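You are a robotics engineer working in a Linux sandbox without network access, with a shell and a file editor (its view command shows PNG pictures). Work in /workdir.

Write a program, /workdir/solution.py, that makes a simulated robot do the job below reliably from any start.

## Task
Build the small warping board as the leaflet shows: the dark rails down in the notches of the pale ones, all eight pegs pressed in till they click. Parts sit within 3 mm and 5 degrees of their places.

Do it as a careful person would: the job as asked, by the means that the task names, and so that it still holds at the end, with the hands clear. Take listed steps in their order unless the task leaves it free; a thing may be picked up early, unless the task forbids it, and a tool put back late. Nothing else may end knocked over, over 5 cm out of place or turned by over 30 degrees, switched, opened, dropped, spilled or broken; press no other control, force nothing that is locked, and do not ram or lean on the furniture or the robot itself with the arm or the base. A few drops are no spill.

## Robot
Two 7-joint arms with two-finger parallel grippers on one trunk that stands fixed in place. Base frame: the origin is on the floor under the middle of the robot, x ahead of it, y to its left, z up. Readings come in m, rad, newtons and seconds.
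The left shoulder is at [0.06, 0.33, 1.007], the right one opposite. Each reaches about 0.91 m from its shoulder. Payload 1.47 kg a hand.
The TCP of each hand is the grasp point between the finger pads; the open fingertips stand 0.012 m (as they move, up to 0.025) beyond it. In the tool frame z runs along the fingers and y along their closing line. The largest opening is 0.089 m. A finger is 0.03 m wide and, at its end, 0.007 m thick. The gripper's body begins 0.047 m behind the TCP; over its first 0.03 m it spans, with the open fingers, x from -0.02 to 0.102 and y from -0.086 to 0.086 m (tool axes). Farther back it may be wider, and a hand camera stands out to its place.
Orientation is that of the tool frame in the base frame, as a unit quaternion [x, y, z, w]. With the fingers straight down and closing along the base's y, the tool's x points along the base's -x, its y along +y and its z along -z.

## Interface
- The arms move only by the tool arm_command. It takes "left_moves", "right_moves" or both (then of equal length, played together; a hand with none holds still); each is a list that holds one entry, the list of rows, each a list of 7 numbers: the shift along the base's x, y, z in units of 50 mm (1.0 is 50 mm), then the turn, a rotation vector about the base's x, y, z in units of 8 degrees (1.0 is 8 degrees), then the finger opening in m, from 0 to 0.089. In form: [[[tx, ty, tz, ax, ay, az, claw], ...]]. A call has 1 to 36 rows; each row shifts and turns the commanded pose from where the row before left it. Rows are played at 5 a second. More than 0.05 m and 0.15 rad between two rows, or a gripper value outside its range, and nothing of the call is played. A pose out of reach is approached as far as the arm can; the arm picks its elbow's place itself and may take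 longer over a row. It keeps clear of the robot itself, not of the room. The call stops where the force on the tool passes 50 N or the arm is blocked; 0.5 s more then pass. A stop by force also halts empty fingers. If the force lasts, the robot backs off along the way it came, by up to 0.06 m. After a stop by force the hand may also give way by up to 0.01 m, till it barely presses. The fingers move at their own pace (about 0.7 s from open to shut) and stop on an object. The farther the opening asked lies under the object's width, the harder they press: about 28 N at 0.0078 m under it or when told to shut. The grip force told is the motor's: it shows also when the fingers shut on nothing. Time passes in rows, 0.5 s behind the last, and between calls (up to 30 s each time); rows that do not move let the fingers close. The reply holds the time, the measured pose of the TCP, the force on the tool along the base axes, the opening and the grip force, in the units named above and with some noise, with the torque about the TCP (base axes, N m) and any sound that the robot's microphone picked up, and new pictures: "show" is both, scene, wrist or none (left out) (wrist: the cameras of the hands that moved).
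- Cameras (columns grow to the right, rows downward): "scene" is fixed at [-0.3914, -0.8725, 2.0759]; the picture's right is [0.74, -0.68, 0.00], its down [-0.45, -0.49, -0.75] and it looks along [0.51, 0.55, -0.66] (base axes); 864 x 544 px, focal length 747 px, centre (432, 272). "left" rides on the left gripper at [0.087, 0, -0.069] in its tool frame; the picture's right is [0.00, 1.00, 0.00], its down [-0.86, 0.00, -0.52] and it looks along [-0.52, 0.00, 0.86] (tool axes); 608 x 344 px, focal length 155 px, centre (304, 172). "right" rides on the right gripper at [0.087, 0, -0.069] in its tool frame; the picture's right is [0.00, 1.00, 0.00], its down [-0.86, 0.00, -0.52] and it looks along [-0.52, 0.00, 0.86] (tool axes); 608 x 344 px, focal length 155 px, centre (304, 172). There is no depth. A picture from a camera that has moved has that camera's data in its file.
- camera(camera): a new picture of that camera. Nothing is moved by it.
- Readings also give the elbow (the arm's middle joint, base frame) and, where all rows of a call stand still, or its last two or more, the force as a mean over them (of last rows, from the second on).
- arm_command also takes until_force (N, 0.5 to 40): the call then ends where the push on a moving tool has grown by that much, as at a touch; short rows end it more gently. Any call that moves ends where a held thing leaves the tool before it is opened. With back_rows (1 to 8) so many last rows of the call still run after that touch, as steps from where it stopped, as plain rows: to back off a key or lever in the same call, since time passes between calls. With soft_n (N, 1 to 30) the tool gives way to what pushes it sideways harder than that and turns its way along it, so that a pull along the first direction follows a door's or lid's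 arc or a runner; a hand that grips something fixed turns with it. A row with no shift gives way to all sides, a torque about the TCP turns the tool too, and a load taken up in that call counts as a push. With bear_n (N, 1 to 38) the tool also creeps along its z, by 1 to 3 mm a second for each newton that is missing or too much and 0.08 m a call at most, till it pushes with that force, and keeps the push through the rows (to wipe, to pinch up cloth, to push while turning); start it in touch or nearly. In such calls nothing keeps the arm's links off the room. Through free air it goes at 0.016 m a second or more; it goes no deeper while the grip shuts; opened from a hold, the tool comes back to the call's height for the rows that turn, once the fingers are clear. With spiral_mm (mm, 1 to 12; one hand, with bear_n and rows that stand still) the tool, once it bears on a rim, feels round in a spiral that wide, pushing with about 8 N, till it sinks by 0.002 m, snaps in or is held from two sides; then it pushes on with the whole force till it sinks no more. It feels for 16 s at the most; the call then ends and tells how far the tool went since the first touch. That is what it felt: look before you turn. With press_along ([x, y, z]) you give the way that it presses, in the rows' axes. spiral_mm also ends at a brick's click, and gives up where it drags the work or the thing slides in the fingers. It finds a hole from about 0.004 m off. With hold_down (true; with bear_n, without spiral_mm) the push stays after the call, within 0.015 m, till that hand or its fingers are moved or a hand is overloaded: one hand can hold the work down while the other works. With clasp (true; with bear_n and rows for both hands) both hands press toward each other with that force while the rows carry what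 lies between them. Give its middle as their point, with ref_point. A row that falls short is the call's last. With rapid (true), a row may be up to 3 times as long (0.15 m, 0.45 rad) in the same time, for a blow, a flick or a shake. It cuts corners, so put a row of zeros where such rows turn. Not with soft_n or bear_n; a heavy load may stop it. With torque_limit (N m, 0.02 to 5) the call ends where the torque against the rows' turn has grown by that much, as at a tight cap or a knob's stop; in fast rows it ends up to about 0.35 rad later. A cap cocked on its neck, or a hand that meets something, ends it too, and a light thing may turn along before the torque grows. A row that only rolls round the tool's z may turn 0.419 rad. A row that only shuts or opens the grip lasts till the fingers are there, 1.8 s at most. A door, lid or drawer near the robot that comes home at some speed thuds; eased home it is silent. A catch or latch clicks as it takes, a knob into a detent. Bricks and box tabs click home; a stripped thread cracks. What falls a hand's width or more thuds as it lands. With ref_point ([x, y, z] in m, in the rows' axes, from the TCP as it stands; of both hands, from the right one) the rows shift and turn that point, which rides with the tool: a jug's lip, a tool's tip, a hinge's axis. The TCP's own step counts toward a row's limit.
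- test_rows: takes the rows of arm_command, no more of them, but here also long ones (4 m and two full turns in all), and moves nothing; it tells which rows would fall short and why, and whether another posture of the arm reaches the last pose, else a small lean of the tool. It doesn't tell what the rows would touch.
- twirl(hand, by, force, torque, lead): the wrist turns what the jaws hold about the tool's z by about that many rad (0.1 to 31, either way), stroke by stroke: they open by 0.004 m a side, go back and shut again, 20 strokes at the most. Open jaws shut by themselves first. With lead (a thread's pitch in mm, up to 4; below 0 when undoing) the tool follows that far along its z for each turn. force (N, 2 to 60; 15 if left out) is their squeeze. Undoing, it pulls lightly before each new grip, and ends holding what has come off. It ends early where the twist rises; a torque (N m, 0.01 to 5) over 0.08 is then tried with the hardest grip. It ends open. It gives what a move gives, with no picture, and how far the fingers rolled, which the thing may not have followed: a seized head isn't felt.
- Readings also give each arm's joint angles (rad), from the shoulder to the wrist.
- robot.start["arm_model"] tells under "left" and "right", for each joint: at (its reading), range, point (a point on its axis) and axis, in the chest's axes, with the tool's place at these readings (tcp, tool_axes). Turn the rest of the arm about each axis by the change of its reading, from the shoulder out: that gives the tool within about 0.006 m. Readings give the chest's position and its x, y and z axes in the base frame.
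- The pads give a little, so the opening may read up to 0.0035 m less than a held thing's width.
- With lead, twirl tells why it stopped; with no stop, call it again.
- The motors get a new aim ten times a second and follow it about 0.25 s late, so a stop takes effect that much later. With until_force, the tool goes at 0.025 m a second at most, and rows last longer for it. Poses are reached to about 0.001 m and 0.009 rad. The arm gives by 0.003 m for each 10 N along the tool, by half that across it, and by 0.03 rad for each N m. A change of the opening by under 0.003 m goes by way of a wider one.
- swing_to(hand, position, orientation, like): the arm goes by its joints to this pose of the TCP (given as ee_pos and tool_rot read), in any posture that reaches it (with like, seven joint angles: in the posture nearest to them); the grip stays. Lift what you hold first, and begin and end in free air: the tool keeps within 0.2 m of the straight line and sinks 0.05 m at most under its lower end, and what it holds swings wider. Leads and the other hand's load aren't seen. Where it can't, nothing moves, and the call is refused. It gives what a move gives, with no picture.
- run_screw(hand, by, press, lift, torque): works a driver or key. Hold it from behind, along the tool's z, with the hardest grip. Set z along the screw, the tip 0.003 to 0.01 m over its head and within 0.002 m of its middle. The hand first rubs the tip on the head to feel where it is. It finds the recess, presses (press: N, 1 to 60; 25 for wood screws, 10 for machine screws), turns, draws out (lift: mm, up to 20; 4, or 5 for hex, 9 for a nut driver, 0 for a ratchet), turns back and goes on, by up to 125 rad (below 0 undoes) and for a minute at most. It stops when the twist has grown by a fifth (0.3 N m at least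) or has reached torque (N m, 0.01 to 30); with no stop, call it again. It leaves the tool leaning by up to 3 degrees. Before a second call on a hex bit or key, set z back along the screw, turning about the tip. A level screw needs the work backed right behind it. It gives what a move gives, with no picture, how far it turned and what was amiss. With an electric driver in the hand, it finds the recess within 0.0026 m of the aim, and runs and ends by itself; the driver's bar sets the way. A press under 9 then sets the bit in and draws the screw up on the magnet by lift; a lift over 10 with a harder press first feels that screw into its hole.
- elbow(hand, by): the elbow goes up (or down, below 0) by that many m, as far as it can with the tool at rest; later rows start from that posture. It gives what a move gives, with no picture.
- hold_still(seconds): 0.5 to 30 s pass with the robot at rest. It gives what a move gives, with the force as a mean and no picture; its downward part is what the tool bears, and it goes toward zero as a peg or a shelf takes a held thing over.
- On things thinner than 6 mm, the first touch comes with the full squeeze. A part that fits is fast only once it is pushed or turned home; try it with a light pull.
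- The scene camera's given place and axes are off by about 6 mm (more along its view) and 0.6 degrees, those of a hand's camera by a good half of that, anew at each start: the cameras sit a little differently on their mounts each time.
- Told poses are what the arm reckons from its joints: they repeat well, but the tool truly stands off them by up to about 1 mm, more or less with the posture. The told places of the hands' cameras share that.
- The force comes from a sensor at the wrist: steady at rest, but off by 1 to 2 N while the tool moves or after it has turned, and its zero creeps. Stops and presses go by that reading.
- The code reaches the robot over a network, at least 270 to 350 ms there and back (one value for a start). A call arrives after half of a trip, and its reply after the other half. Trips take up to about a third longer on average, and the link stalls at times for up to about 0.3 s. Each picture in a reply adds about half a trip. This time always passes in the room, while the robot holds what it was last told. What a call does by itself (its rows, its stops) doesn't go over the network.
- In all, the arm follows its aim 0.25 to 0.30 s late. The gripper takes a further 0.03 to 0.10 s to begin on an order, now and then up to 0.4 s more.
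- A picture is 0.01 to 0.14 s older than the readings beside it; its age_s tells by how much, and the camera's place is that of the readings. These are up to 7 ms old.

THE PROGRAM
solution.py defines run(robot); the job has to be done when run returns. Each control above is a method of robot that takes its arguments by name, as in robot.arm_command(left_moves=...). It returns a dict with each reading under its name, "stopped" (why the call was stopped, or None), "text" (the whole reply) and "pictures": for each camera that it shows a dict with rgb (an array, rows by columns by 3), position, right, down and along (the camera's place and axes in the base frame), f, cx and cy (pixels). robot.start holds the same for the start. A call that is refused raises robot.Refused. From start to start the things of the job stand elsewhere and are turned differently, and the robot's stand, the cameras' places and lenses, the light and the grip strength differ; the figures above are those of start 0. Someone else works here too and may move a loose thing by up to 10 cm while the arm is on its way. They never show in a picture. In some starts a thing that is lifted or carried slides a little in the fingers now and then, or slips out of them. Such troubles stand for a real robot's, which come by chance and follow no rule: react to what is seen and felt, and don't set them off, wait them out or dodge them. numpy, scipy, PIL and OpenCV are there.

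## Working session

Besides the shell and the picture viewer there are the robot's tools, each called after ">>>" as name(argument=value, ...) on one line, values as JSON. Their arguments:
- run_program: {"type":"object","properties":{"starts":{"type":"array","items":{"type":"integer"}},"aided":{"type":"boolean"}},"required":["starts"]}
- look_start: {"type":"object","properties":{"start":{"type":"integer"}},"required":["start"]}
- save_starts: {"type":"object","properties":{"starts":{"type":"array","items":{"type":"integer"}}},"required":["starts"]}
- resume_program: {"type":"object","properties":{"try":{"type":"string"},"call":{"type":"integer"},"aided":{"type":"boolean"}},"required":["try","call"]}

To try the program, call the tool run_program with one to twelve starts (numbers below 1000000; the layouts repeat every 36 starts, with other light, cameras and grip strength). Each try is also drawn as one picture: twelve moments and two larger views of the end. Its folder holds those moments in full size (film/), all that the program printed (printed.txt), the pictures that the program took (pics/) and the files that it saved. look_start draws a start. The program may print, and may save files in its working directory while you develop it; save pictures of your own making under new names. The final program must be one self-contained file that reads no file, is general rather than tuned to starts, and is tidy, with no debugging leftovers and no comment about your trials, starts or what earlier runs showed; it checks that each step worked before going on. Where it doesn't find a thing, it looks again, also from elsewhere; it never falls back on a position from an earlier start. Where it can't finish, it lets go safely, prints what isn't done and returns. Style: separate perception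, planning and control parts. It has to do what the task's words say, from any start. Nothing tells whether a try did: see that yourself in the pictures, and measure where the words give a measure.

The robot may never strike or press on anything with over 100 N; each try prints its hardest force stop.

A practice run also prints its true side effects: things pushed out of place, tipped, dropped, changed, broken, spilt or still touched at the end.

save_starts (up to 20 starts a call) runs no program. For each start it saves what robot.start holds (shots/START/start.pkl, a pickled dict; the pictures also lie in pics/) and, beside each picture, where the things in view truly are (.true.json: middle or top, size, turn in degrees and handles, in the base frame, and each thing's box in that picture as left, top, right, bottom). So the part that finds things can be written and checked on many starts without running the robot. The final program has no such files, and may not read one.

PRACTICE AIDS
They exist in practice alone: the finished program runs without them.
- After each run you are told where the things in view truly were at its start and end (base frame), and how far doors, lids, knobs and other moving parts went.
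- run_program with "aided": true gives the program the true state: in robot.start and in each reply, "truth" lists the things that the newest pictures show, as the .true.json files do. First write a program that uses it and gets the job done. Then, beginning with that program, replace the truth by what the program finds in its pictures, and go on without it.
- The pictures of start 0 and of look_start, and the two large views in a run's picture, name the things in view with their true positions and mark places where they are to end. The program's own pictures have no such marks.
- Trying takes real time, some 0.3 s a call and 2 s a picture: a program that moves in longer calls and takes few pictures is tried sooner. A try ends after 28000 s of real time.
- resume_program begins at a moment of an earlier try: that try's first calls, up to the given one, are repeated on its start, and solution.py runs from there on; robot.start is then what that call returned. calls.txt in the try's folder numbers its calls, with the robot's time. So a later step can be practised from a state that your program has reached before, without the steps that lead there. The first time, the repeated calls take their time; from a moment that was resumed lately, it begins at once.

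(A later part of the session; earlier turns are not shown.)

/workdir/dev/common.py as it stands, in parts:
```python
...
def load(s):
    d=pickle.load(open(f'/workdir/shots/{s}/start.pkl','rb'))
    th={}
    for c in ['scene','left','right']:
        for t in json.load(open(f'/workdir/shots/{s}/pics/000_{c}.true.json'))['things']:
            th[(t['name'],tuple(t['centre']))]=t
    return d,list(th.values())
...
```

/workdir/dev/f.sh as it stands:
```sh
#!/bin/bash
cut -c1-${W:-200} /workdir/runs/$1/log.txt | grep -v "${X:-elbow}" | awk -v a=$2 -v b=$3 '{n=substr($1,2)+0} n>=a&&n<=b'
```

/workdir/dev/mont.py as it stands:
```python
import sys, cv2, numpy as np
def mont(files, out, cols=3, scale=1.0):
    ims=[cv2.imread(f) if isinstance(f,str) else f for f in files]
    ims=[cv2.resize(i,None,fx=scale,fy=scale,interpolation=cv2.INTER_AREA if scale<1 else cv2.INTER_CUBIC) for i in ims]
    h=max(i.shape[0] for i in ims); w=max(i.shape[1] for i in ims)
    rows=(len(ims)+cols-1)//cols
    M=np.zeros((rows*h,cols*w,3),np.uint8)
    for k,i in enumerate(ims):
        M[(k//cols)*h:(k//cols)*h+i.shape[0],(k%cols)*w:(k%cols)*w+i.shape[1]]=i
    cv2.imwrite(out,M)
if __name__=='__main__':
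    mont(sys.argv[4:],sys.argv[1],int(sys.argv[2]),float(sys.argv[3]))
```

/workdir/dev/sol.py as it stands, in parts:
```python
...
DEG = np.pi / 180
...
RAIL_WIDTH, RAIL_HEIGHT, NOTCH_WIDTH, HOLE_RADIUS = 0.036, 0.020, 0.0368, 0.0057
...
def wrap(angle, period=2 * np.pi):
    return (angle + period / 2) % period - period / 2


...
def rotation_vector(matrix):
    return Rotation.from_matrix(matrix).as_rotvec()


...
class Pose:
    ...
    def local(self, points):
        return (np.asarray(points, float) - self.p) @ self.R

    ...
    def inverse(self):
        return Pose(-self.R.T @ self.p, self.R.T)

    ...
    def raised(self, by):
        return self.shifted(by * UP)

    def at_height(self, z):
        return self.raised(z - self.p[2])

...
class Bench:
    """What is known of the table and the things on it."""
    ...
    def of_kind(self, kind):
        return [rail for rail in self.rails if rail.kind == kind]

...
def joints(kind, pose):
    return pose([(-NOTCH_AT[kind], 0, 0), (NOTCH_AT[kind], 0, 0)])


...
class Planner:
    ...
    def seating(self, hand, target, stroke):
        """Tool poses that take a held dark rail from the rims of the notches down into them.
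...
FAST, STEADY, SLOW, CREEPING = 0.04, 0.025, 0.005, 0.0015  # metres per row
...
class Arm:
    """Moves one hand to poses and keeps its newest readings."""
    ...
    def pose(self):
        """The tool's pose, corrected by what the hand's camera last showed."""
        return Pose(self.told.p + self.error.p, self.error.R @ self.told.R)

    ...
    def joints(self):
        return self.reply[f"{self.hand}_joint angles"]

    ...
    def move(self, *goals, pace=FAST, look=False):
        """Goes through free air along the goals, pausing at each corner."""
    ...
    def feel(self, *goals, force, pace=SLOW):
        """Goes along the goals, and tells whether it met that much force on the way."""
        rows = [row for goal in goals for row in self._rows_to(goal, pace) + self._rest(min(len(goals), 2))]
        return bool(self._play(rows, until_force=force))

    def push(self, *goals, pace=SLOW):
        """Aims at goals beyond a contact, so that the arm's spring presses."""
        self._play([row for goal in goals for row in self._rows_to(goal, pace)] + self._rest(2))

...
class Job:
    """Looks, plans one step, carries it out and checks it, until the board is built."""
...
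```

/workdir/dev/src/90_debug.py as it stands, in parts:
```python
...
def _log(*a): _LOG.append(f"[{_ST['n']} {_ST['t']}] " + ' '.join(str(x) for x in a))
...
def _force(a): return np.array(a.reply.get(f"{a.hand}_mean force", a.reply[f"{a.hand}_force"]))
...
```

```bash
cd /workdir/dev; X="elbow\|level_off\|track\|push off" W=130 ./f.sh 014_start9 56 92;  X="elbow\|level_off\|track\|push off" W=130 ./f.sh 014_start4 114 147; python3 - <<'E'
import pickle,numpy as np
np.set_printoptions(precision=2,suppress=True,linewidth=250)
rec=pickle.load(open('/workdir/runs/014_start9/rec.pkl','rb'))
for i in range(62,76):
    n,kw,r=rec[i]; h='left' if 'left_moves' in kw else 'right'
    print(i,len(kw[h+'_moves'][0]),np.array(r[h+'_ee_pos'])*1000,r[h+'_force'],r[h+'_moment'],(r['stopped'] or '')[:20])
E
```

```text
[57 150.4]   pales: shear 0.50 spacing -0.83 0.62
[59 155.0]   feel False off [ 0.  -0.3 -0.1] F [0.  0.1 0. ]
[61 160.5]   load moved dark [-0.5 -0.9  0.4] deg [ 0.  -0.1  0.2] in tool [-0.6  0.5 16. ] err [ 1.2 -0.5 -0.3] seen True
[61 160.5]   pales: shear 0.36 spacing -1.05 0.56
[63 164.1]   feel True off [ 0.4 -0.2 14.2] F [ 0.   0.3 -0.7]
[66 183.5]   feelWAY False off [2.6 0.6 4.1] F [ 0.2 -0.6  5.7]
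[68 188.3] SEAT False 0.002
[69 190.2]   load moved dark [0.  0.  0.2] deg [-0.  -2.7  0.2] in tool [-0.6  0.5 15.8] err [ 1.  -0.5 -0.6] seen True
[69 190.2]   pales: shear -0.41 spacing -2.72 2.99
[71 194.0]   feel True off [ 0.9  0.4 13.9] F [-0.7  0.   0.6]
[74 213.8]   feelWAY False off [ 2.6 -0.4  4.4] F [2.5 0.6 5.6]
[76 218.4] SEAT False 0.003
[77 220.3]   load moved dark [-0.3 -0.1  0.4] deg [-0.  -2.7  0. ] in tool [-0.9  0.6 15.4] err [ 0.8 -1.1  0. ] seen True
[77 220.3]   pales: shear -0.41 spacing -0.13 4.80
[79 224.0]   feel True off [-0.6 -0.3 13.7] F [-0.4  0.   1.4]
[81 240.2]   feelWAY True off [2.2 1.2 3.9] F [-0.5 -0.6  0.6]
[82 242.8] SEAT False 0.002
[83 245.1]   load moved dark [-0.3 -0.1  0.2] deg [ 0.  -0.3  0. ] in tool [-1.2  0.7 15.1] err [ 0.1 -1.3 -0.3] seen True
[83 245.1]   pales: shear -0.40 spacing -3.45 4.22
[85 248.7]   feel True off [ 1.1  0.1 14. ] F [-0.3  0.1  0.3]
[88 267.7]   feelWAY True off [5.6 1.  3.8] F [-0.1  0.3  0.6]
[89 270.2] SEAT False 0.004
[89 270.2] SETBACK a dark rail does not go down into its place
[91 276.5]   feel True off [ 0.  -0.1  6.1] F [-0.4 -0.2  0.4]
[114 317.7]   pales: shear -0.67 spacing 0.08 -0.14
[116 322.4]   feel False off [ 0.3 -0.   0.4] F [ 0.1  0.  -0.2]
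[118 329.9]   load moved dark [-0.  -0.2  0.1] deg [0.  0.1 0.1] in tool [20.6  0.1 25.9] err [-0.8  0.2  0.7] seen True
[118 329.9]   pales: shear -0.48 spacing 0.26 -0.35
[120 333.7]   feel True off [-0.3 -0.5 14. ] F [-0.2  0.2 -0.5]
[123 353.2]   feelWAY False off [ 2.3 -0.6  3.1] F [1.4 0.3 3.2]
[125 358.1] SEAT False 0.002
[126 360.0]   load moved dark [ 0.2 -0.   1.3] deg [ 0.  -2.4 -0.3] in tool [21.2  0.1 24.6] err [-0.3 -0.2  0.6] seen True
[126 360.0]   pales: shear -0.55 spacing -0.10 -0.52
[128 363.8]   feel True off [ 1.   0.2 13.8] F [ 0.   0.6 -0.3]
[130 379.3]   feelWAY True off [-3.6 -1.3  6.4] F [0.4 1.2 0.4]
[131 382.1] SEAT False 0.003
[132 384.0]   load moved dark [-0.3 -0.  -0.6] deg [0.  2.9 0. ] in tool [20.8  0.1 25.2] err [-0.8 -0.1  0.2] seen True
[132 384.0]   pales: shear 0.12 spacing 0.16 -1.82
[134 388.0]   feel True off [ 0.4  0.4 14. ] F [0.5 0.  0.3]
[137 407.8]   feelWAY False off [ 2.  -1.6  3.5] F [1.4 0.4 3.2]
[139 412.7] SEAT False 0.002
[140 414.5]   load moved dark [0.  0.1 1.5] deg [-0.  -2.2 -0.1] in tool [21.2  0.1 23.7] err [ 0.2 -0.2  0.6] seen True
[140 414.5]   pales: shear 2.12 spacing 0.06 -3.02
[142 418.4]   feel True off [ 0.1 -0.4 14.4] F [ 0.  -0.3 -0.4]
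[145 436.5]   feelWAY True off [-5.3 -0.7  5.8] F [0.  1.  1.2]
[146 439.2] SEAT False 0.004
[146 439.2] SETBACK a dark rail does not go down into its place
62 2 [652.  -78.3 800.4] [0.2, 0.0, -0.7] [0.0, 0.04, 0.0] 
63 7 [652.2 -78.2 786. ] [0.0, 0.3, -0.7] [-0.05, -0.02, 0.01] stopped in row 5 (ri
64 36 [652.2 -70.9 781.5] [-0.1, -0.3, -0.5] [0.03, -0.04, -0.01] 
65 36 [654.8 -73.4 773.1] [-0.8, 0.2, 2.7] [0.02, -0.15, 0.03] 
66 12 [656.2 -73.4 773.1] [0.4, -0.8, 5.5] [0.14, -0.29, 0.0] 
67 6 [656.4 -73.3 771.8] [-0.1, -0.3, 7.7] [0.11, -0.28, -0.01] 
68 9 [653.5 -73.7 795.9] [-0.3, -0.2, -0.9] [0.01, -0.04, 0.0] 
69 5 [623.7 -74.  810.5] [0.0, -0.2, -0.8] [0.02, 0.0, 0.0] 
70 2 [651.9 -80.8 799.5] [-0.4, 0.2, -0.7] [-0.04, -0.04, 0.01] 
71 7 [653.3 -80.  785.4] [-0.7, 0.0, 0.6] [-0.04, -0.12, -0.02] stopped in row 5 (ri
72 36 [651.5 -70.4 781.6] [0.3, 0.1, -0.9] [-0.04, 0.04, -0.01] 
73 36 [657.9 -74.2 772.1] [-1.9, 0.6, 2.9] [0.03, -0.13, 0.07] 
74 14 [658.9 -74.8 772.8] [2.3, 0.7, 5.7] [0.08, -0.35, 0.03] 
75 6 [658.4 -74.7 771.3] [1.1, 0.2, 8.2] [0.09, -0.29, 0.01] 
```

```bash
cd /workdir/dev; export OMP_NUM_THREADS=1 OPENBLAS_NUM_THREADS=1; cat > exp1.py <<'E'

def _state(self, arm, target, tool, tag):
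    view = self.view(arm); load = self.bench.load
    seen, gone = Bench._track0(self.bench, [view])
    D = load.body.pose; out = []
    for rail in self.bench.of_kind('pale'):
        j = min(D.local(joints('pale', rail.pose)), key=np.linalg.norm)
        w = min(target.local(joints('pale', rail.pose)), key=np.linalg.norm)
        out.append((j[0], f"rel[{(j[0]-np.sign(j[0])*.072)*1e3:.1f} {j[1]*1e3:.1f} {-j[2]*1e3:.1f} y{wrap(rail.pose.yaw-D.yaw-np.pi/2,np.pi)/DEG:.2f}] at[{(w[0]-np.sign(w[0])*.072)*1e3:.1f} {w[1]*1e3:.1f}]"))
    want = target.inverse() @ tool @ _ST['lp']; got = target.inverse() @ arm.pose @ _ST['lp']; vis = target.inverse() @ D
    _log('X', tag, 'want', want.p * 1e3, 'miss', (got.p - want.p) * 1e3, rotation_vector(got.R @ want.R.T) / DEG, 'vis', (vis.p - got.p) * 1e3, '%.1f' % (rotation_vector(vis.R @ got.R.T)[1] / DEG), *[o[1] for o in sorted(out)], 'F', _force(arm))
def _seat(self, arm, target, stroke):
    touch, *way = self.planner.seating(arm.hand, target, stroke); _ST['lp'] = self.bench.load.pose
    arm.move(touch.raised(0.015))
    arm.feel(touch.raised(-0.014), force=4)
    higher = arm.pose.p[2] - touch.p[2]
    higher = max(higher, wrap(higher, RAIL_HEIGHT / 2))
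    goal = (target @ self.bench.load.pose.inverse()).raised(higher)
    _state(self, arm, target, touch, 0)
    for i, tool in enumerate(way):
        r = Arm._feel0(arm, tool.raised(higher), force=6, pace=CREEPING)
        _state(self, arm, target, tool.raised(higher), i + 1)
        if r: break
    else:
        arm.push(goal.raised(-0.005), goal)
    ok = arm.pose.p[2] < goal.p[2] + 0.002
    _log('SEAT', ok)
    _ST['seats'] = _ST.get('seats', 0) + 1
    if _ST['seats'] == 2: raise RuntimeError('end of experiment')
    if not ok: arm.push(goal.at_height(arm.pose.p[2] + 0.005), goal.raised(0.03))
    return ok
Job.seat = _seat
Job.finish = lambda s: None
E
(cat sol.py; echo "
Bench._track0 = Bench.track; Arm._feel0 = Arm.feel"; cat src/90_debug.py exp1.py) > ../solution.py;  CODE=/workdir/solution.py TAIL=3 python3 replay.py 014_start9 69 | cut -c1-200
```

```text
CRASH KeyError: 'right'
[61 160.5]   pales: shear 0.36 spacing -1.05 0.56
[63 164.1]   feel True off [ 0.4 -0.2 14.2] F [ 0.   0.3 -0.7]
[64 172.2] Traceback (most recent call last):
  File "/workdir/solution.py", line 1903, in run
    try: _run(_Proxy(robot))
         ~~~~^^^^^^^^^^^^^^^
  File "/workdir/solution.py", line 1820, in ru
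```

```bash
cd /workdir/dev && ls -la . src && cat build.sh && wc -l src/* && cat exp1.py
```

```text
.:
total 4900
drwxr-xr-x 3 agent agent    4096 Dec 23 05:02 .
drwxr-xr-x 7 agent agent    4096 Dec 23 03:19 ..
-rw-r--r-- 1 agent agent 1585253 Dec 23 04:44 a.png
-rwxr-xr-x 1 agent agent     242 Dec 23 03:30 build.sh
-rw-r--r-- 1 agent agent     864 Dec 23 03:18 common.py
-rw-r--r-- 1 agent agent    5274 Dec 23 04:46 e.py
-rw-r--r-- 1 agent agent     624 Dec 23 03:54 ed.py
-rw-r--r-- 1 agent agent     636 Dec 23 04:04 elb.py
-rw-r--r-- 1 agent agent    1924 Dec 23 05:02 exp1.py
-rwxr-xr-x 1 agent agent     133 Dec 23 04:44 f.sh
-rwxr-xr-x 1 agent agent     368 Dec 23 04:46 lg.sh
-rw-r--r-- 1 agent agent 3215320 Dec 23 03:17 m1.png
-rw-r--r-- 1 agent agent     632 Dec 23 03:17 mont.py
-rw-r--r-- 1 agent agent     604 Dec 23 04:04 multi.py
-rw-r--r-- 1 agent agent    2151 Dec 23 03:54 replay.py
-rw-r--r-- 1 agent agent   89909 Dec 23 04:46 sol.py
drwxr-xr-x 2 agent agent    4096 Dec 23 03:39 src
-rw-r--r-- 1 agent agent    2704 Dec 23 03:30 t_cal.py
-rw-r--r-- 1 agent agent    2399 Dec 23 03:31 t_cal2.py
-rw-r--r-- 1 agent agent    1044 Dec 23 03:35 t_fing.py
-rw-r--r-- 1 agent agent    1512 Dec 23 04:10 t_fuzz.py
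-rw-r--r-- 1 agent agent    2387 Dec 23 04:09 t_plan.py
-rw-r--r-- 1 agent agent    3288 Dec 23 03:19 x1.py
-rw-r--r-- 1 agent agent    2713 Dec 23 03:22 x2.py
-rw-r--r-- 1 agent agent    1037 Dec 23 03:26 x3.py
-rw-r--r-- 1 agent agent    1287 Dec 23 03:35 x4.py
-rw-r--r-- 1 agent agent     353 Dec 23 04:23 x5.py
-rw-r--r-- 1 agent agent    1044 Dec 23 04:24 x6.py
-rw-r--r-- 1 agent agent    1040 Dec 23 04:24 x7.py
-rw-r--r-- 1 agent agent     291 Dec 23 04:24 x8.py
-rw-r--r-- 1 agent agent     550 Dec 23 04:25 x9.py
-rw-r--r-- 1 agent agent    2119 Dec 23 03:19 xlib.py

src:
total 120
drwxr-xr-x 2 agent agent  4096 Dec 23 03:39 .
drwxr-xr-x 3 agent agent  4096 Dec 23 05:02 ..
-rw-r--r-- 1 agent agent   428 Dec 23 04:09 00_head.py
-rw-r--r-- 1 agent agent  5960 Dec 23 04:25 10_geometry.py
-rw-r--r-- 1 agent agent 18033 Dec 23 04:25 20_vision.py
-rw-r--r-- 1 agent agent 13839 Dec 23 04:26 30_bench.py
-rw-r--r-- 1 agent agent 29631 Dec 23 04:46 40_plan.py
-rw-r--r-- 1 agent agent  6325 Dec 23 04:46 50_control.py
-rw-r--r-- 1 agent agent 15693 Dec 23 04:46 60_job.py
-rw-r--r-- 1 agent agent  6085 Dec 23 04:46 90_debug.py
#!/bin/bash
# concatenates the sources; "dbg" appends the recorder
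cd /workdir/dev
cat src/[0-8]*.py > sol.py
if [ "$1" == "dbg" ]; then cat sol.py src/90_debug.py > ../solution.py; elif [ "$1" == "final" ]; then cp sol.py ../solution.py; fi
   14 src/00_head.py
  167 src/10_geometry.py
  356 src/20_vision.py
  250 src/30_bench.py
  547 src/40_plan.py
  141 src/50_control.py
  347 src/60_job.py
   83 src/90_debug.py
 1905 total

def _state(self, arm, target, tool, tag):
    view = self.view(arm); load = self.bench.load
    seen, gone = Bench._track0(self.bench, [view])
    D = load.body.pose; out = []
    for rail in self.bench.of_kind('pale'):
        j = min(D.local(joints('pale', rail.pose)), key=np.linalg.norm)
        w = min(target.local(joints('pale', rail.pose)), key=np.linalg.norm)
        out.append((j[0], f"rel[{(j[0]-np.sign(j[0])*.072)*1e3:.1f} {j[1]*1e3:.1f} {-j[2]*1e3:.1f} y{wrap(rail.pose.yaw-D.yaw-np.pi/2,np.pi)/DEG:.2f}] at[{(w[0]-np.sign(w[0])*.072)*1e3:.1f} {w[1]*1e3:.1f}]"))
    want = target.inverse() @ tool @ _ST['lp']; got = target.inverse() @ arm.pose @ _ST['lp']; vis = target.inverse() @ D
    _log('X', tag, 'want', want.p * 1e3, 'miss', (got.p - want.p) * 1e3, rotation_vector(got.R @ want.R.T) / DEG, 'vis', (vis.p - got.p) * 1e3, '%.1f' % (rotation_vector(vis.R @ got.R.T)[1] / DEG), *[o[1] for o in sorted(out)], 'F', _force(arm))
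def _seat(self, arm, target, stroke):
    touch, *way = self.planner.seating(arm.hand, target, stroke); _ST['lp'] = self.bench.load.pose
    arm.move(touch.raised(0.015))
    arm.feel(touch.raised(-0.014), force=4)
    higher = arm.pose.p[2] - touch.p[2]
    higher = max(higher, wrap(higher, RAIL_HEIGHT / 2))
    goal = (target @ self.bench.load.pose.inverse()).raised(higher)
    _state(self, arm, target, touch, 0)
    for i, tool in enumerate(way):
        r = Arm._feel0(arm, tool.raised(higher), force=6, pace=CREEPING)
        _state(self, arm, target, tool.raised(higher), i + 1)
        if r: break
    else:
        arm.push(goal.raised(-0.005), goal)
    ok = arm.pose.p[2] < goal.p[2] + 0.002
    _log('SEAT', ok)
    _ST['seats'] = _ST.get('seats', 0) + 1
    if _ST['seats'] == 2: raise RuntimeError('end of experiment')
    if not ok: arm.push(goal.at_height(arm.pose.p[2] + 0.005), goal.raised(0.03))
    return ok
Job.seat = _seat
Job.finish = lambda s: None
```

```bash
cd /workdir/dev && cat src/00_head* src/10_geometry* src/50_control*
```

```text
"""Builds the small warping board: two pale rails, two dark rails, eight pegs.

The file has five parts: geometry, perception, planning, control, and the job
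that ties them together. Lengths are in metres and angles in radians.
"""
import contextlib
import itertools
from collections import namedtuple

import cv2
import numpy as np
from scipy.optimize import linear_sum_assignment
from scipy.spatial.transform import Rotation

# =============================================================================
# Geometry: poses and the shapes of the kit
# =============================================================================

UP = np.array([0.0, 0.0, 1.0])
DEG = np.pi / 180
SIDE = {"left": 1, "right": -1}
WIDEST_OPENING = 0.089

NAMES = {"pale": "pale rail", "dark": "dark rail", "peg": "peg", "stand": "peg stand"}
RAIL_WIDTH, RAIL_HEIGHT, NOTCH_WIDTH, HOLE_RADIUS = 0.036, 0.020, 0.0368, 0.0057
RAIL_LENGTH = {"pale": 0.300, "dark": 0.216}
NOTCH_AT = {"pale": 0.114, "dark": 0.072}
INNER_HOLE_AT = 0.038
PEG_LENGTH, PEG_RADIUS, TENON_LENGTH, TENON_RADIUS = 0.093, 0.0085, 0.018, 0.0053
STAND_SIZE = np.array([0.200, 0.100, 0.025])
STAND_SOCKETS = [(x, y) for x in (-0.075, -0.025, 0.025, 0.075) for y in (-0.03, 0.03)]

# A peg's frame lies at its tip, with z toward its head: (radius, from z, to z).
PEG_CYLINDERS = [(TENON_RADIUS, 0.0025, TENON_LENGTH), (PEG_RADIUS, TENON_LENGTH, PEG_LENGTH)]


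def unit(v):
    return v / np.maximum(np.linalg.norm(v, axis=-1, keepdims=True), 1e-12)


def heading(angle):
    return np.array([np.cos(angle), np.sin(angle), 0.0])


def bearing(v):
    return float(np.arctan2(v[1], v[0]))


def wrap(angle, period=2 * np.pi):
    return (angle + period / 2) % period - period / 2


def rotation(vector):
    return Rotation.from_rotvec(vector).as_matrix()


def rotation_vector(matrix):
    return Rotation.from_matrix(matrix).as_rotvec()


def ramp(x, zero_at, one_at):
    return np.clip((x - zero_at) / (one_at - zero_at), 0, 1)


class Pose:
    """A place p and axes R (as columns). Poses are never changed in place."""

    def __init__(self, p=(0, 0, 0), R=None):
        self.p = np.array(p, float)
        self.R = np.eye(3) if R is None else np.array(R, float)

    @staticmethod
    def level(p, yaw):
        c, s = np.cos(yaw), np.sin(yaw)
        return Pose(p, [[c, -s, 0], [s, c, 0], [0, 0, 1]])

    @property
    def yaw(self):
        return bearing(self.R[:, 0])

    def __call__(self, points):
        return np.asarray(points, float) @ self.R.T + self.p

    def local(self, points):
        return (np.asarray(points, float) - self.p) @ self.R

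    def __matmul__(self, other):
        axes = self.R @ other.R
        return Pose(self(other.p), 1.5 * axes - 0.5 * axes @ axes.T @ axes)  # keeps the axes square

    def inverse(self):
        return Pose(-self.R.T @ self.p, self.R.T)

    def shifted(self, shift):
        return Pose(self.p + shift, self.R)

    def raised(self, by):
        return self.shifted(by * UP)

    def at_height(self, z):
        return self.raised(z - self.p[2])

    def turned(self, vector, about=None):
        about = self.p if about is None else about
        turn = rotation(vector)
        return Pose(about + turn @ (self.p - about), turn @ self.R)

    def toward(self, other, share):
        turn = rotation_vector(other.R @ self.R.T)
        return self.turned(share * turn).shifted(share * (other.p - self.p))


def tool_pose(p, yaw, lean=0.0):
    """A hand that points down, with its camera toward yaw and its fingers leaning that way."""
    x = np.cos(lean) * heading(yaw) + np.sin(lean) * UP
    z = np.sin(lean) * heading(yaw) - np.cos(lean) * UP
    return Pose(p, np.stack([x, heading(yaw - np.pi / 2), z], 1))


def rail_outline(kind):
    """Corners (x, z) of a rail's side; pale notches open upward, dark ones downward."""
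    end, top = RAIL_LENGTH[kind] / 2, RAIL_HEIGHT / 2
    inner, outer = NOTCH_AT[kind] - NOTCH_WIDTH / 2, NOTCH_AT[kind] + NOTCH_WIDTH / 2
    half = [(end, -top), (end, top), (outer, top), (outer, 0), (inner, 0), (inner, top)]
    corners = np.array(half + [(-x, z) for x, z in reversed(half)])
    return corners * (1, 1 if kind == "pale" else -1)


def rail_boxes(kind):
    """The rail as boxes, each given by two opposite corners."""
    (end, back), (_, face), (outer, _), _, (inner, _) = rail_outline(kind)[:5]
    spans = [(-end, end, back), (-end, -outer, face), (-inner, inner, face), (outer, end, face)]
    return np.array([[(a, -RAIL_WIDTH / 2, 0), (b, RAIL_WIDTH / 2, z)] for a, b, z in spans])


def rail_holes(kind):
    """Middles of the holes' upper rims."""
    top = RAIL_HEIGHT / 2
    holes = [(NOTCH_AT[kind], top)] if kind == "dark" else [(NOTCH_AT[kind], 0), (INNER_HOLE_AT, top)]
    return np.array([(sign * x, 0, z) for x, z in holes for sign in (-1, 1)])


BOXES = {"pale": rail_boxes("pale"), "dark": rail_boxes("dark"),
         "stand": np.array([[-STAND_SIZE / 2, STAND_SIZE / 2]])}
BOUNDS = {kind: np.array([boxes.min((0, 1)), boxes.max((0, 1))]) for kind, boxes in BOXES.items()}
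BOUNDS["peg"] = np.array([(-PEG_RADIUS, -PEG_RADIUS, 0), (PEG_RADIUS, PEG_RADIUS, PEG_LENGTH)])

# Every body seen as a lying bar: a frame at its middle, with x along it (toward a peg's tip) and z up.
BAR = {kind: Pose() for kind in BOXES}
BAR["peg"] = Pose(PEG_LENGTH / 2 * UP, [[0, 0, 1], [0, 1, 0], [-1, 0, 0]])
BAR_SIZE = {kind: np.abs(np.ptp(BOUNDS[kind], axis=0) @ BAR[kind].R) for kind in BAR}


class Body:
    """A rail ("pale", "dark"), the "stand", or a "peg", which may stand in one of those."""

    def __init__(self, kind, pose, holder=None):
        self.kind, self.pose, self.holder = kind, pose, holder

    def corners(self):
        return self.pose(list(itertools.product(*BOUNDS[self.kind].T)))

    @property
    def bar(self):
        return self.pose @ BAR[self.kind]


def lying_pose(kind, point, yaw, support_z):
    """The pose of a body that lies level on a support, with its middle over the point."""
    return Pose.level((*point[:2], support_z + BAR_SIZE[kind][2] / 2), yaw) @ BAR[kind].inverse()


class Hole(namedtuple("Hole", "holder x y")):
    """A place for a peg in a rail or in the stand."""

    @property
    def seat(self):
        """Where the tip of a peg is when it is home."""
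        return self.holder.pose((self.x, self.y, BOUNDS[self.holder.kind][1, 2] - TENON_LENGTH))


# =============================================================================
# Control: moving one arm
# =============================================================================

FAST, STEADY, SLOW, CREEPING = 0.04, 0.025, 0.005, 0.0015  # metres per row
MAX_ROWS, ROW_SHIFT, ROW_TURN = 36, 0.05, 8 * DEG


class Setback(Exception):
    """A step did not go as planned; the job has to take stock before it goes on."""


class Arm:
    """Moves one hand to poses and keeps its newest readings."""

    def __init__(self, robot, hand):
        self.robot, self.hand = robot, hand
        self.reply = robot.start
        self.error = Pose()
        self.opening = WIDEST_OPENING
        self.held_width = None
        self.clicked = False  # whether a click was heard since the fingers last shut
        self._aim = self.told

    @property
    def told(self):
        turn = Rotation.from_quat(self.reply[f"{self.hand}_tool_rot"])
        return Pose(self.reply[f"{self.hand}_ee_pos"], turn.as_matrix())

    @property
    def pose(self):
        """The tool's pose, corrected by what the hand's camera last showed."""
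        return Pose(self.told.p + self.error.p, self.error.R @ self.told.R)

    @property
    def gap(self):
        return self.reply[f"{self.hand}_finger_gap"]

    @property
    def joints(self):
        return self.reply[f"{self.hand}_joint angles"]

    def correct(self, told, seen):
        self.error = Pose(seen.p - told.p, seen.R @ told.R.T)

    def _call(self, control, **arguments):
        try:
            self.reply = getattr(self.robot, control)(**arguments)
        except self.robot.Refused as refusal:
            self._aim = self.told
            raise Setback(f"the robot refused a move: {refusal}") from refusal
        self.clicked |= any(word in str(self.reply.get("heard")) for word in ("snap", "click"))
        if self.reply["stopped"] or control != "arm_command" or "bear_n" in arguments:
            self._aim = self.told
        if self.held_width and (self.gap < self.held_width - 0.005 or "left the tool" in str(self.reply["stopped"])):
            self.held_width = None
            raise Setback(f"a part slipped out of the {self.hand} hand")

    def _rest(self, count):
        return [[0.0] * 6 + [self.opening]] * count

    def _rows_to(self, goal, pace):
        goal = Pose(goal.p - self.error.p, self.error.R.T @ goal.R)
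        shift, turn = goal.p - self._aim.p, rotation_vector(goal.R @ self._aim.R.T)
        count = int(max(np.linalg.norm(shift) / pace, np.linalg.norm(turn) / min(0.14, 5 * pace))) + 1
        self._aim = goal
        row = np.concatenate([shift / ROW_SHIFT, turn / ROW_TURN]) / count
        return [row.tolist() + [self.opening]] * count

    def _play(self, rows, show="none", **options):
        """Plays rows, and tells why they were stopped, if they were."""
        for first in range(0, len(rows), MAX_ROWS):
            self._call("arm_command", **{f"{self.hand}_moves": [rows[first:first + MAX_ROWS]]}, **options,
                       show=show if first + MAX_ROWS >= len(rows) else "none")
            if self.reply["stopped"]:
                break
        return self.reply["stopped"]

    def move(self, *goals, pace=FAST, look=False):
        """Goes through free air along the goals, pausing at each corner."""
        for way in (goals, goals[-1:]):
            rows = [row for goal in way for row in self._rows_to(goal, pace) + self._rest(1)]
            stopped = self._play(rows + self._rest(2 * look), "wrist" if look else "none")
            if stopped:
                raise Setback(f"the {self.hand} arm was {stopped}")
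            miss = self._aim.inverse() @ self.told
            if np.linalg.norm(miss.p) < 0.0025 and np.linalg.norm(rotation_vector(miss.R)) < 0.02:
                self._aim = self._aim.toward(self.told, 0.3)
                return
            self._aim = self.told
        raise Setback(f"the {self.hand} arm does not reach its goal")

    def swing(self, goal, posture):
        """Goes to a goal high in the air by the joints, in the posture nearest to the given one."""
        self._call("swing_to", hand=self.hand, position=goal.p.tolist(),
                   orientation=Rotation.from_matrix(goal.R).as_quat().tolist(), like=list(posture))

    def raise_elbow(self):
        """Brings the elbow back over the arm if it has wandered out sideways, toward the room."""
        if abs(self.joints[2]) > 0.3:
            self._call("elbow", hand=self.hand, by=0.2)

    def settle(self, goal, points, tolerance, tries=5):
        """Comes down on the goal afresh until the points (tool frame) are that near their places."""
        for attempt in range(tries):
            miss = (self.pose(points) - goal(points))[:, :2]
            if np.linalg.norm(miss, axis=1).max() < tolerance * (1 + attempt / tries):
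                return
            self.move(goal.shifted(0.002 * UP + 0.0007 * heading(2.4 * attempt)), goal)

    def feel(self, *goals, force, pace=SLOW):
        """Goes along the goals, and tells whether it met that much force on the way."""
        rows = [row for goal in goals for row in self._rows_to(goal, pace) + self._rest(min(len(goals), 2))]
        return bool(self._play(rows, until_force=force))

    def push(self, *goals, pace=SLOW):
        """Aims at goals beyond a contact, so that the arm's spring presses."""
        self._play([row for goal in goals for row in self._rows_to(goal, pace)] + self._rest(2))

    def feel_round(self, millimetres):
        """Bears down and feels for a hole in a spiral that wide."""
        self._play(self._rest(8), bear_n=14, press_along=[0, 0, -1], spiral_mm=millimetres)

    def set_opening(self, opening):
        if opening != self.opening:
            self.opening, self.held_width = opening, None
            self._play(self._rest(1))

    def grip(self, width):
        """Shuts the fingers, and tells whether they hold something that wide."""
        self.set_opening(0.0)
        self.clicked = False
        self.held_width = width if abs(self.gap - width) < 0.004 else None
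        return bool(self.held_width)

    def picture(self):
        if self.hand not in self.reply.get("pictures", {}):
            self._play(self._rest(2), show="wrist")
        return self.reply["pictures"].pop(self.hand)
```

```bash
cd /workdir/dev && cat src/60_job*
```

```text
# =============================================================================
# The job
# =============================================================================

LOOK_DOWN = 31 * DEG  # the lean at which a hand's camera looks straight down
ELBOW_UP_POSTURE = (0, -0.6, 0, 2.5, 0, 1.0, 0)
MAX_STEPS = 70


class Job:
    """Looks, plans one step, carries it out and checks it, until the board is built."""

    def __init__(self, robot):
        self.arms = {hand: Arm(robot, hand) for hand in SIDE}
        self.bench = Bench()
        self.reach = Reach(robot.start)
        self.planner = Planner(self.bench, self.reach)
        self.doubted = set()

    # ---- moving about -------------------------------------------------------

    def station(self, hand):
        """Where a hand overlooks the table."""
        return tool_pose(self.reach.shoulder[hand] + (0.43, -0.03 * SIDE[hand], 0.04), 0, LOOK_DOWN)

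    def rest_pose(self, hand):
        """Where a hand is out of the other's way."""
        return tool_pose(self.reach.shoulder[hand] + (0.28, 0.03 * SIDE[hand], 0), 0)

    def unfold(self, arm):
        """Brings a hand in from its side, turns its camera outward, and puts the arm in its usual posture.

        The posture is changed where the upper arm stands upright, so that the elbow does not swing out.
        """
        ahead = tool_pose(self.reach.shoulder[arm.hand] + (0.47, -0.05 * SIDE[arm.hand], 0.04), 0)
        inward = Pose((0.7 * arm.pose.p[0] + 0.3 * ahead.p[0], *ahead.p[1:]), arm.pose.R)
        half_turn = -SIDE[arm.hand] * np.sign(arm.joints[6]) * np.pi / 2
        arm.move(inward.turned(0.4 * half_turn * UP), Pose(ahead.p, arm.pose.R).turned(half_turn * UP), ahead)
        arm.raise_elbow()
        arm.swing(ahead, ELBOW_UP_POSTURE)

    def go(self, arm, goal, look=False):
        """Takes a hand to a pose in free air."""
        if not arm.held_width:
            arm.raise_elbow()
        way = self.planner.route(arm.hand, arm.pose, goal, arm.gap)
        arm.move(*way, pace=STEADY if arm.held_width else FAST, look=look)

    def withdraw(self, arm, goal):
        """Takes an empty hand to a pose high up near the robot."""
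        if np.linalg.norm(arm.pose.p - goal.p) < 0.01:
            return
        try:
            self.go(arm, goal)
        except Setback:
            if arm.pose.p[2] < self.bench.table_z + 0.19:
                raise
            arm.swing(goal, ELBOW_UP_POSTURE)

    def travel(self, arm, goal):
        """Takes a hand to a pose over the table from where it is to look."""
        for other in self.arms.values():
            if other is not arm:
                self.withdraw(other, self.rest_pose(other.hand))
        self.go(arm, goal, look=True)

    # ---- looking ------------------------------------------------------------

    def view(self, arm):
        picture = arm.picture()
        return self.bench.view(arm.hand, picture, arm.told)

    def overview(self, offset=0.0):
        for hand, arm in self.arms.items():
            self.withdraw(arm, self.station(hand).shifted(offset * np.array([1, -1.5 * SIDE[hand], 0])))
        return [self.view(arm) for arm in self.arms.values()]

    def get_acquainted(self, offset):
        """Finds everything, and calibrates the hand cameras on the rails."""
        overview = self.overview(offset)
        if not self.bench.discover(overview):
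            raise Setback("not all of the rails are to be seen")
        views = list(overview)
        for hand, arm in self.arms.items():
            y = SIDE[hand] * np.clip(SIDE[hand] * self.planner.board().p[1], 0.0, 0.1)
            spot = (self.reach.shoulder[hand][0] + 0.55, y, self.bench.table_z + 0.16)
            for yaw, lean in ((80, 0), (-20, 0), (-120, 0), (-35, 35)):
                self.travel(arm, tool_pose(spot, SIDE[hand] * yaw * DEG, lean * DEG))
                views.append(self.view(arm))
        if not self.bench.calibrate(views):
            raise Setback("the pictures do not agree with each other")
        if not self.bench.search(overview, self.bench.stand):
            raise Setback("the peg stand is not to be seen")
        self.bench.track(overview)
        self.bench.measure_surroundings(overview)

    def look(self, arm, *needed):
        """Brings the bench up to date with a picture in which the needed things have to show."""
        view = self.view(arm)
        seen, gone = self.bench.track([view])
        arm.correct(view.told_tool, view.tool)
        amiss = [body for body in needed if body not in seen] + [body for body in gone if body not in self.doubted]
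        if amiss:
            self.doubted.update(amiss)
            raise Setback(f"a {NAMES[amiss[0].kind]} is not where it was")

    def lookouts(self, point, spread):
        """Three close views of the table around a point."""
        hand = min(SIDE, key=lambda hand: self.reach.radius(hand, point))
        outward = self.reach.outward(hand, point)
        middle = self.reach.shoulder[hand] + np.clip(self.reach.radius(hand, point) - 0.05, 0.5, 0.68) * heading(outward)
        views = []
        for turn in (60, 180, 300):
            spot = middle + spread * heading(outward + turn * DEG)
            self.travel(self.arms[hand], tool_pose((*spot[:2], self.bench.table_z + 0.15), outward, LOOK_DOWN))
            views.append(self.view(self.arms[hand]))
        return views

    def search(self, views):
        for group in self.bench.groups(self.bench.lost):
            if self.bench.search(views, group[0]):
                self.bench.track(views)

    def take_stock(self):
        """Looks over the table, and finds again whatever has moved: first where it was, then all along."""
        views = self.overview()
        seen, gone = self.bench.track(views)
        if not self.bench.fastened and any(rail in gone for rail in self.bench.frame):
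            self.bench.frame = []
        for body in self.bench.resting:
            if body in gone or body not in seen:
                self.bench.lose(body)
        if all(body.kind != "peg" or body.holder for body in self.bench.lost):
            self.search(views)
        (near, right), (_, left) = self.bench.table_limits
        points = [group[0].bar.p for group in self.bench.groups(self.bench.lost)]
        points += [np.array([near + 0.18, y, 0]) for y in np.linspace(left - 0.08, right + 0.15, 4)]
        for point in points:
            if self.bench.lost:
                views = self.lookouts(point, 0.06)
                self.bench.track(views)
                self.search(views)

    # ---- taking and letting go ----------------------------------------------

    def grasp(self, arm, body, grip):
        """Looks at a body from close by, lowers the open fingers around it and closes them."""
        arm.set_opening(OPENING[body.kind])
        self.travel(arm, (body.pose @ grip).raised(0.045))
        self.look(arm, body)
        tool = body.pose @ grip
        arm.move(tool.at_height(arm.pose.p[2]))
        blocked = arm.feel(tool, force=6) and arm.pose.p[2] > tool.p[2] + 0.003
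        if blocked or not arm.grip(BAR_SIZE[body.kind][1]):
            arm.set_opening(OPENING[body.kind])
            self.rise(arm)
            body.holder = None
            self.bench.lose(body)
            raise Setback(f"the fingers did not get hold of a {NAMES[body.kind]}")
        origin = next((hole for hole in self.bench.sockets + self.bench.holes if self.bench.peg_in(hole) is body), body.pose)
        self.bench.load = Load(arm.hand, body, arm.pose.inverse() @ body.pose, origin)
        body.holder = None

    def release(self, arm):
        load, self.bench.load = self.bench.load, None
        load.body.pose = arm.pose @ load.pose
        arm.set_opening(OPENING[load.body.kind])

    def rise(self, arm):
        """Lifts the open fingers clear of what lies between them, as far as the arm can."""
        arm.push(arm.pose.raised(0.055), pace=STEADY)

    def empty_hands(self):
        """Puts a held body back where it came from; failing that, sets it down where it is."""
        if not self.bench.load:
            return
        hand, body, _, origin = self.bench.load
        arm = self.arms[hand]
        if arm.held_width and origin:
            self.bench.load = self.bench.load._replace(origin=None)
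            if isinstance(origin, Hole):
                self.enter(arm, origin)
            else:
                self.travel(arm, (origin @ self.bench.load.pose.inverse()).raised(0.04))
        if arm.held_width:
            arm.feel(arm.pose.at_height(self.bench.table_z + 0.02), force=5)
        self.release(arm)
        self.bench.lose(body)
        self.rise(arm)

    # ---- the steps ----------------------------------------------------------

    def drag(self, arm, step):
        arm.set_opening(0.0)
        self.travel(arm, (step.body.pose @ step.touch).raised(0.03))
        self.look(arm, step.body)
        touch = step.body.pose @ step.touch
        arm.move(touch.raised(0.02))
        if not arm.feel(touch.raised(-0.008), force=4):
            raise Setback("the fingertips found nothing to pull")
        pressing = arm.pose.raised(-0.004)
        arm.push(pressing, pressing.shifted(step.shift))
        step.body.pose = step.body.pose.shifted(step.shift)
        self.bench.lose(step.body)
        self.rise(arm)
        self.take_stock()

    def carry(self, arm, step):
        body, target = step.body, step.target
        self.grasp(arm, body, step.grip)
        for stroke in (0.002, 0.003, 0.002, 0.004):
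            goal = target @ self.bench.load.pose.inverse()
            self.travel(arm, goal.raised(0.045).shifted(-0.03 * (body.kind == "dark") * heading(tool_yaw(goal))))
            self.look(arm, body, *(self.bench.of_kind("pale") if step.joins else ()))
            if step.joins:
                target = self.planner.joint_target(body, target)
            notched = step.joins and body.kind == "dark"
            if self.seat(arm, target, stroke) if notched else self.lay(arm, target, step.joins):
                break
        else:
            raise Setback(f"a {NAMES[body.kind]} does not go down into its place")
        self.release(arm)
        self.rise(arm)
        self.look(arm, body)

    def lay(self, arm, target, precisely):
        """Lowers the held body onto the table; tells whether it got there."""
        goal = target @ self.bench.load.pose.inverse()
        arm.move(goal.raised(0.03))
        if arm.feel(goal.raised(0.001), force=5) and arm.pose.p[2] > goal.p[2] + 0.004:
            return False
        if precisely:
            arm.settle(goal.raised(0.001), joints("pale", self.bench.load.pose), 0.0004)
        return True

    def seat(self, arm, target, stroke):
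        """Works a dark rail into the notches, after a touch for their height; tells whether it got down."""
        touch, *way = self.planner.seating(arm.hand, target, stroke)
        arm.move(touch.raised(0.015))
        arm.feel(touch.raised(-0.014), force=4)
        higher = arm.pose.p[2] - touch.p[2]
        higher = max(higher, wrap(higher, RAIL_HEIGHT / 2))
        goal = (target @ self.bench.load.pose.inverse()).raised(higher)
        if not arm.feel(*(tool.raised(higher) for tool in way), force=6, pace=CREEPING):
            arm.push(goal.raised(-0.005), goal)
        if arm.pose.p[2] < goal.p[2] + 0.002:
            return True
        arm.push(goal.at_height(arm.pose.p[2] + 0.005), goal.raised(0.03))
        return False

    def enter(self, arm, hole):
        """Brings the held peg's tenon into a hole, feeling round for it if it lands on the rim."""
        for spiral in (4, 7, 10):
            arm.push(arm.pose.raised(TENON_LENGTH + 0.012), pace=2 * SLOW)
            cost, goal = self.planner.seated_tool(arm.hand, arm.pose, self.bench.load.pose, hole, Space(self.bench))
            if not np.isfinite(cost):
                break
            in_board = hole in self.bench.holes
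            self.travel(arm, self.planner.vantage(arm.hand, goal) if in_board else goal.raised(TENON_LENGTH + 0.02))
            self.look(arm, hole.holder)
            goal = upright_tool(goal, self.bench.load.pose, hole.seat)
            self.go(arm, goal.raised(TENON_LENGTH + 0.006))
            arm.feel(goal.raised(0.004), force=5)
            if arm.pose.p[2] > goal.p[2] + 0.010:
                arm.feel_round(spiral)
            if arm.clicked or arm.pose.p[2] < goal.p[2] + 0.010:
                return
        raise Setback("a peg does not find its hole")

    def insert(self, arm, step):
        peg, hole = step.body, step.hole
        self.grasp(arm, peg, step.grip)
        if self.bench.load.origin is not hole:
            self.enter(arm, hole)
        home = arm.pose.raised(hole.seat[2] - arm.pose(self.bench.load.pose.p)[2])
        for depth in (0.008, 0.013, 0.018):
            if hole in self.bench.holes and not arm.clicked:
                arm.push(home.raised(-depth))
        arm.push(home.raised(0.001))
        self.release(arm)
        if arm.clicked:
            peg.pose, peg.holder = Pose(hole.seat), hole.holder
            self.bench.fastened.append(peg)
        else:
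            self.bench.lose(peg)
        self.rise(arm)
        if not arm.clicked:
            self.take_stock()

    # ---- the whole ----------------------------------------------------------

    def next_step(self):
        if not self.bench.fastened:
            joined = self.planner.joined_rails()
            self.bench.frame = self.bench.of_kind("pale") + joined if joined else []
        return None if any(body.kind != "peg" for body in self.bench.lost) else self.planner.next_step()

    def work(self):
        """Goes on step by step; after a setback, and before it stops, it takes stock."""
        actions = {Carry: self.carry, Drag: self.drag, Insert: self.insert}
        in_doubt, idle = False, 0
        for count in range(MAX_STEPS):
            step = None
            try:
                if self.bench.table_limits is None:
                    self.get_acquainted(0.02 * (count % 4))
                elif in_doubt:
                    self.empty_hands()
                    self.take_stock()
                step = self.next_step()
                if step:
                    actions[type(step)](self.arms[step.hand], step)
                    self.doubted.clear()
                elif in_doubt and (idle >= 2 or not self.planner.open_holes()):
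                    return
                in_doubt, idle = not step, 0 if step else idle + 1
            except Setback as setback:
                print(f"Taking stock: {setback}.")
                in_doubt = True
                if step:
                    self.planner.troubles.append((step.hand, self.arms[step.hand].pose))

    def finish(self):
        """Lets go, takes the hands clear, and says how far the job got."""
        for attempt in range(3):
            with contextlib.suppress(Setback):
                self.empty_hands()
                for hand, arm in self.arms.items():
                    self.withdraw(arm, self.station(hand))
                break
        if len(self.bench.frame) < 4:
            print("Not done: the four rails are not joined, and no peg is in.")
        elif self.planner.open_holes():
            print(f"Not done: {len(self.planner.open_holes())} of the eight pegs have not clicked in.")
        else:
            print("Done: the rails are joined, and all eight pegs have clicked.")


def run(robot):
    job = Job(robot)
    try:
        for arm in job.arms.values():
            with contextlib.suppress(Setback):
                job.unfold(arm)
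        job.work()
    finally:
        job.finish()
```

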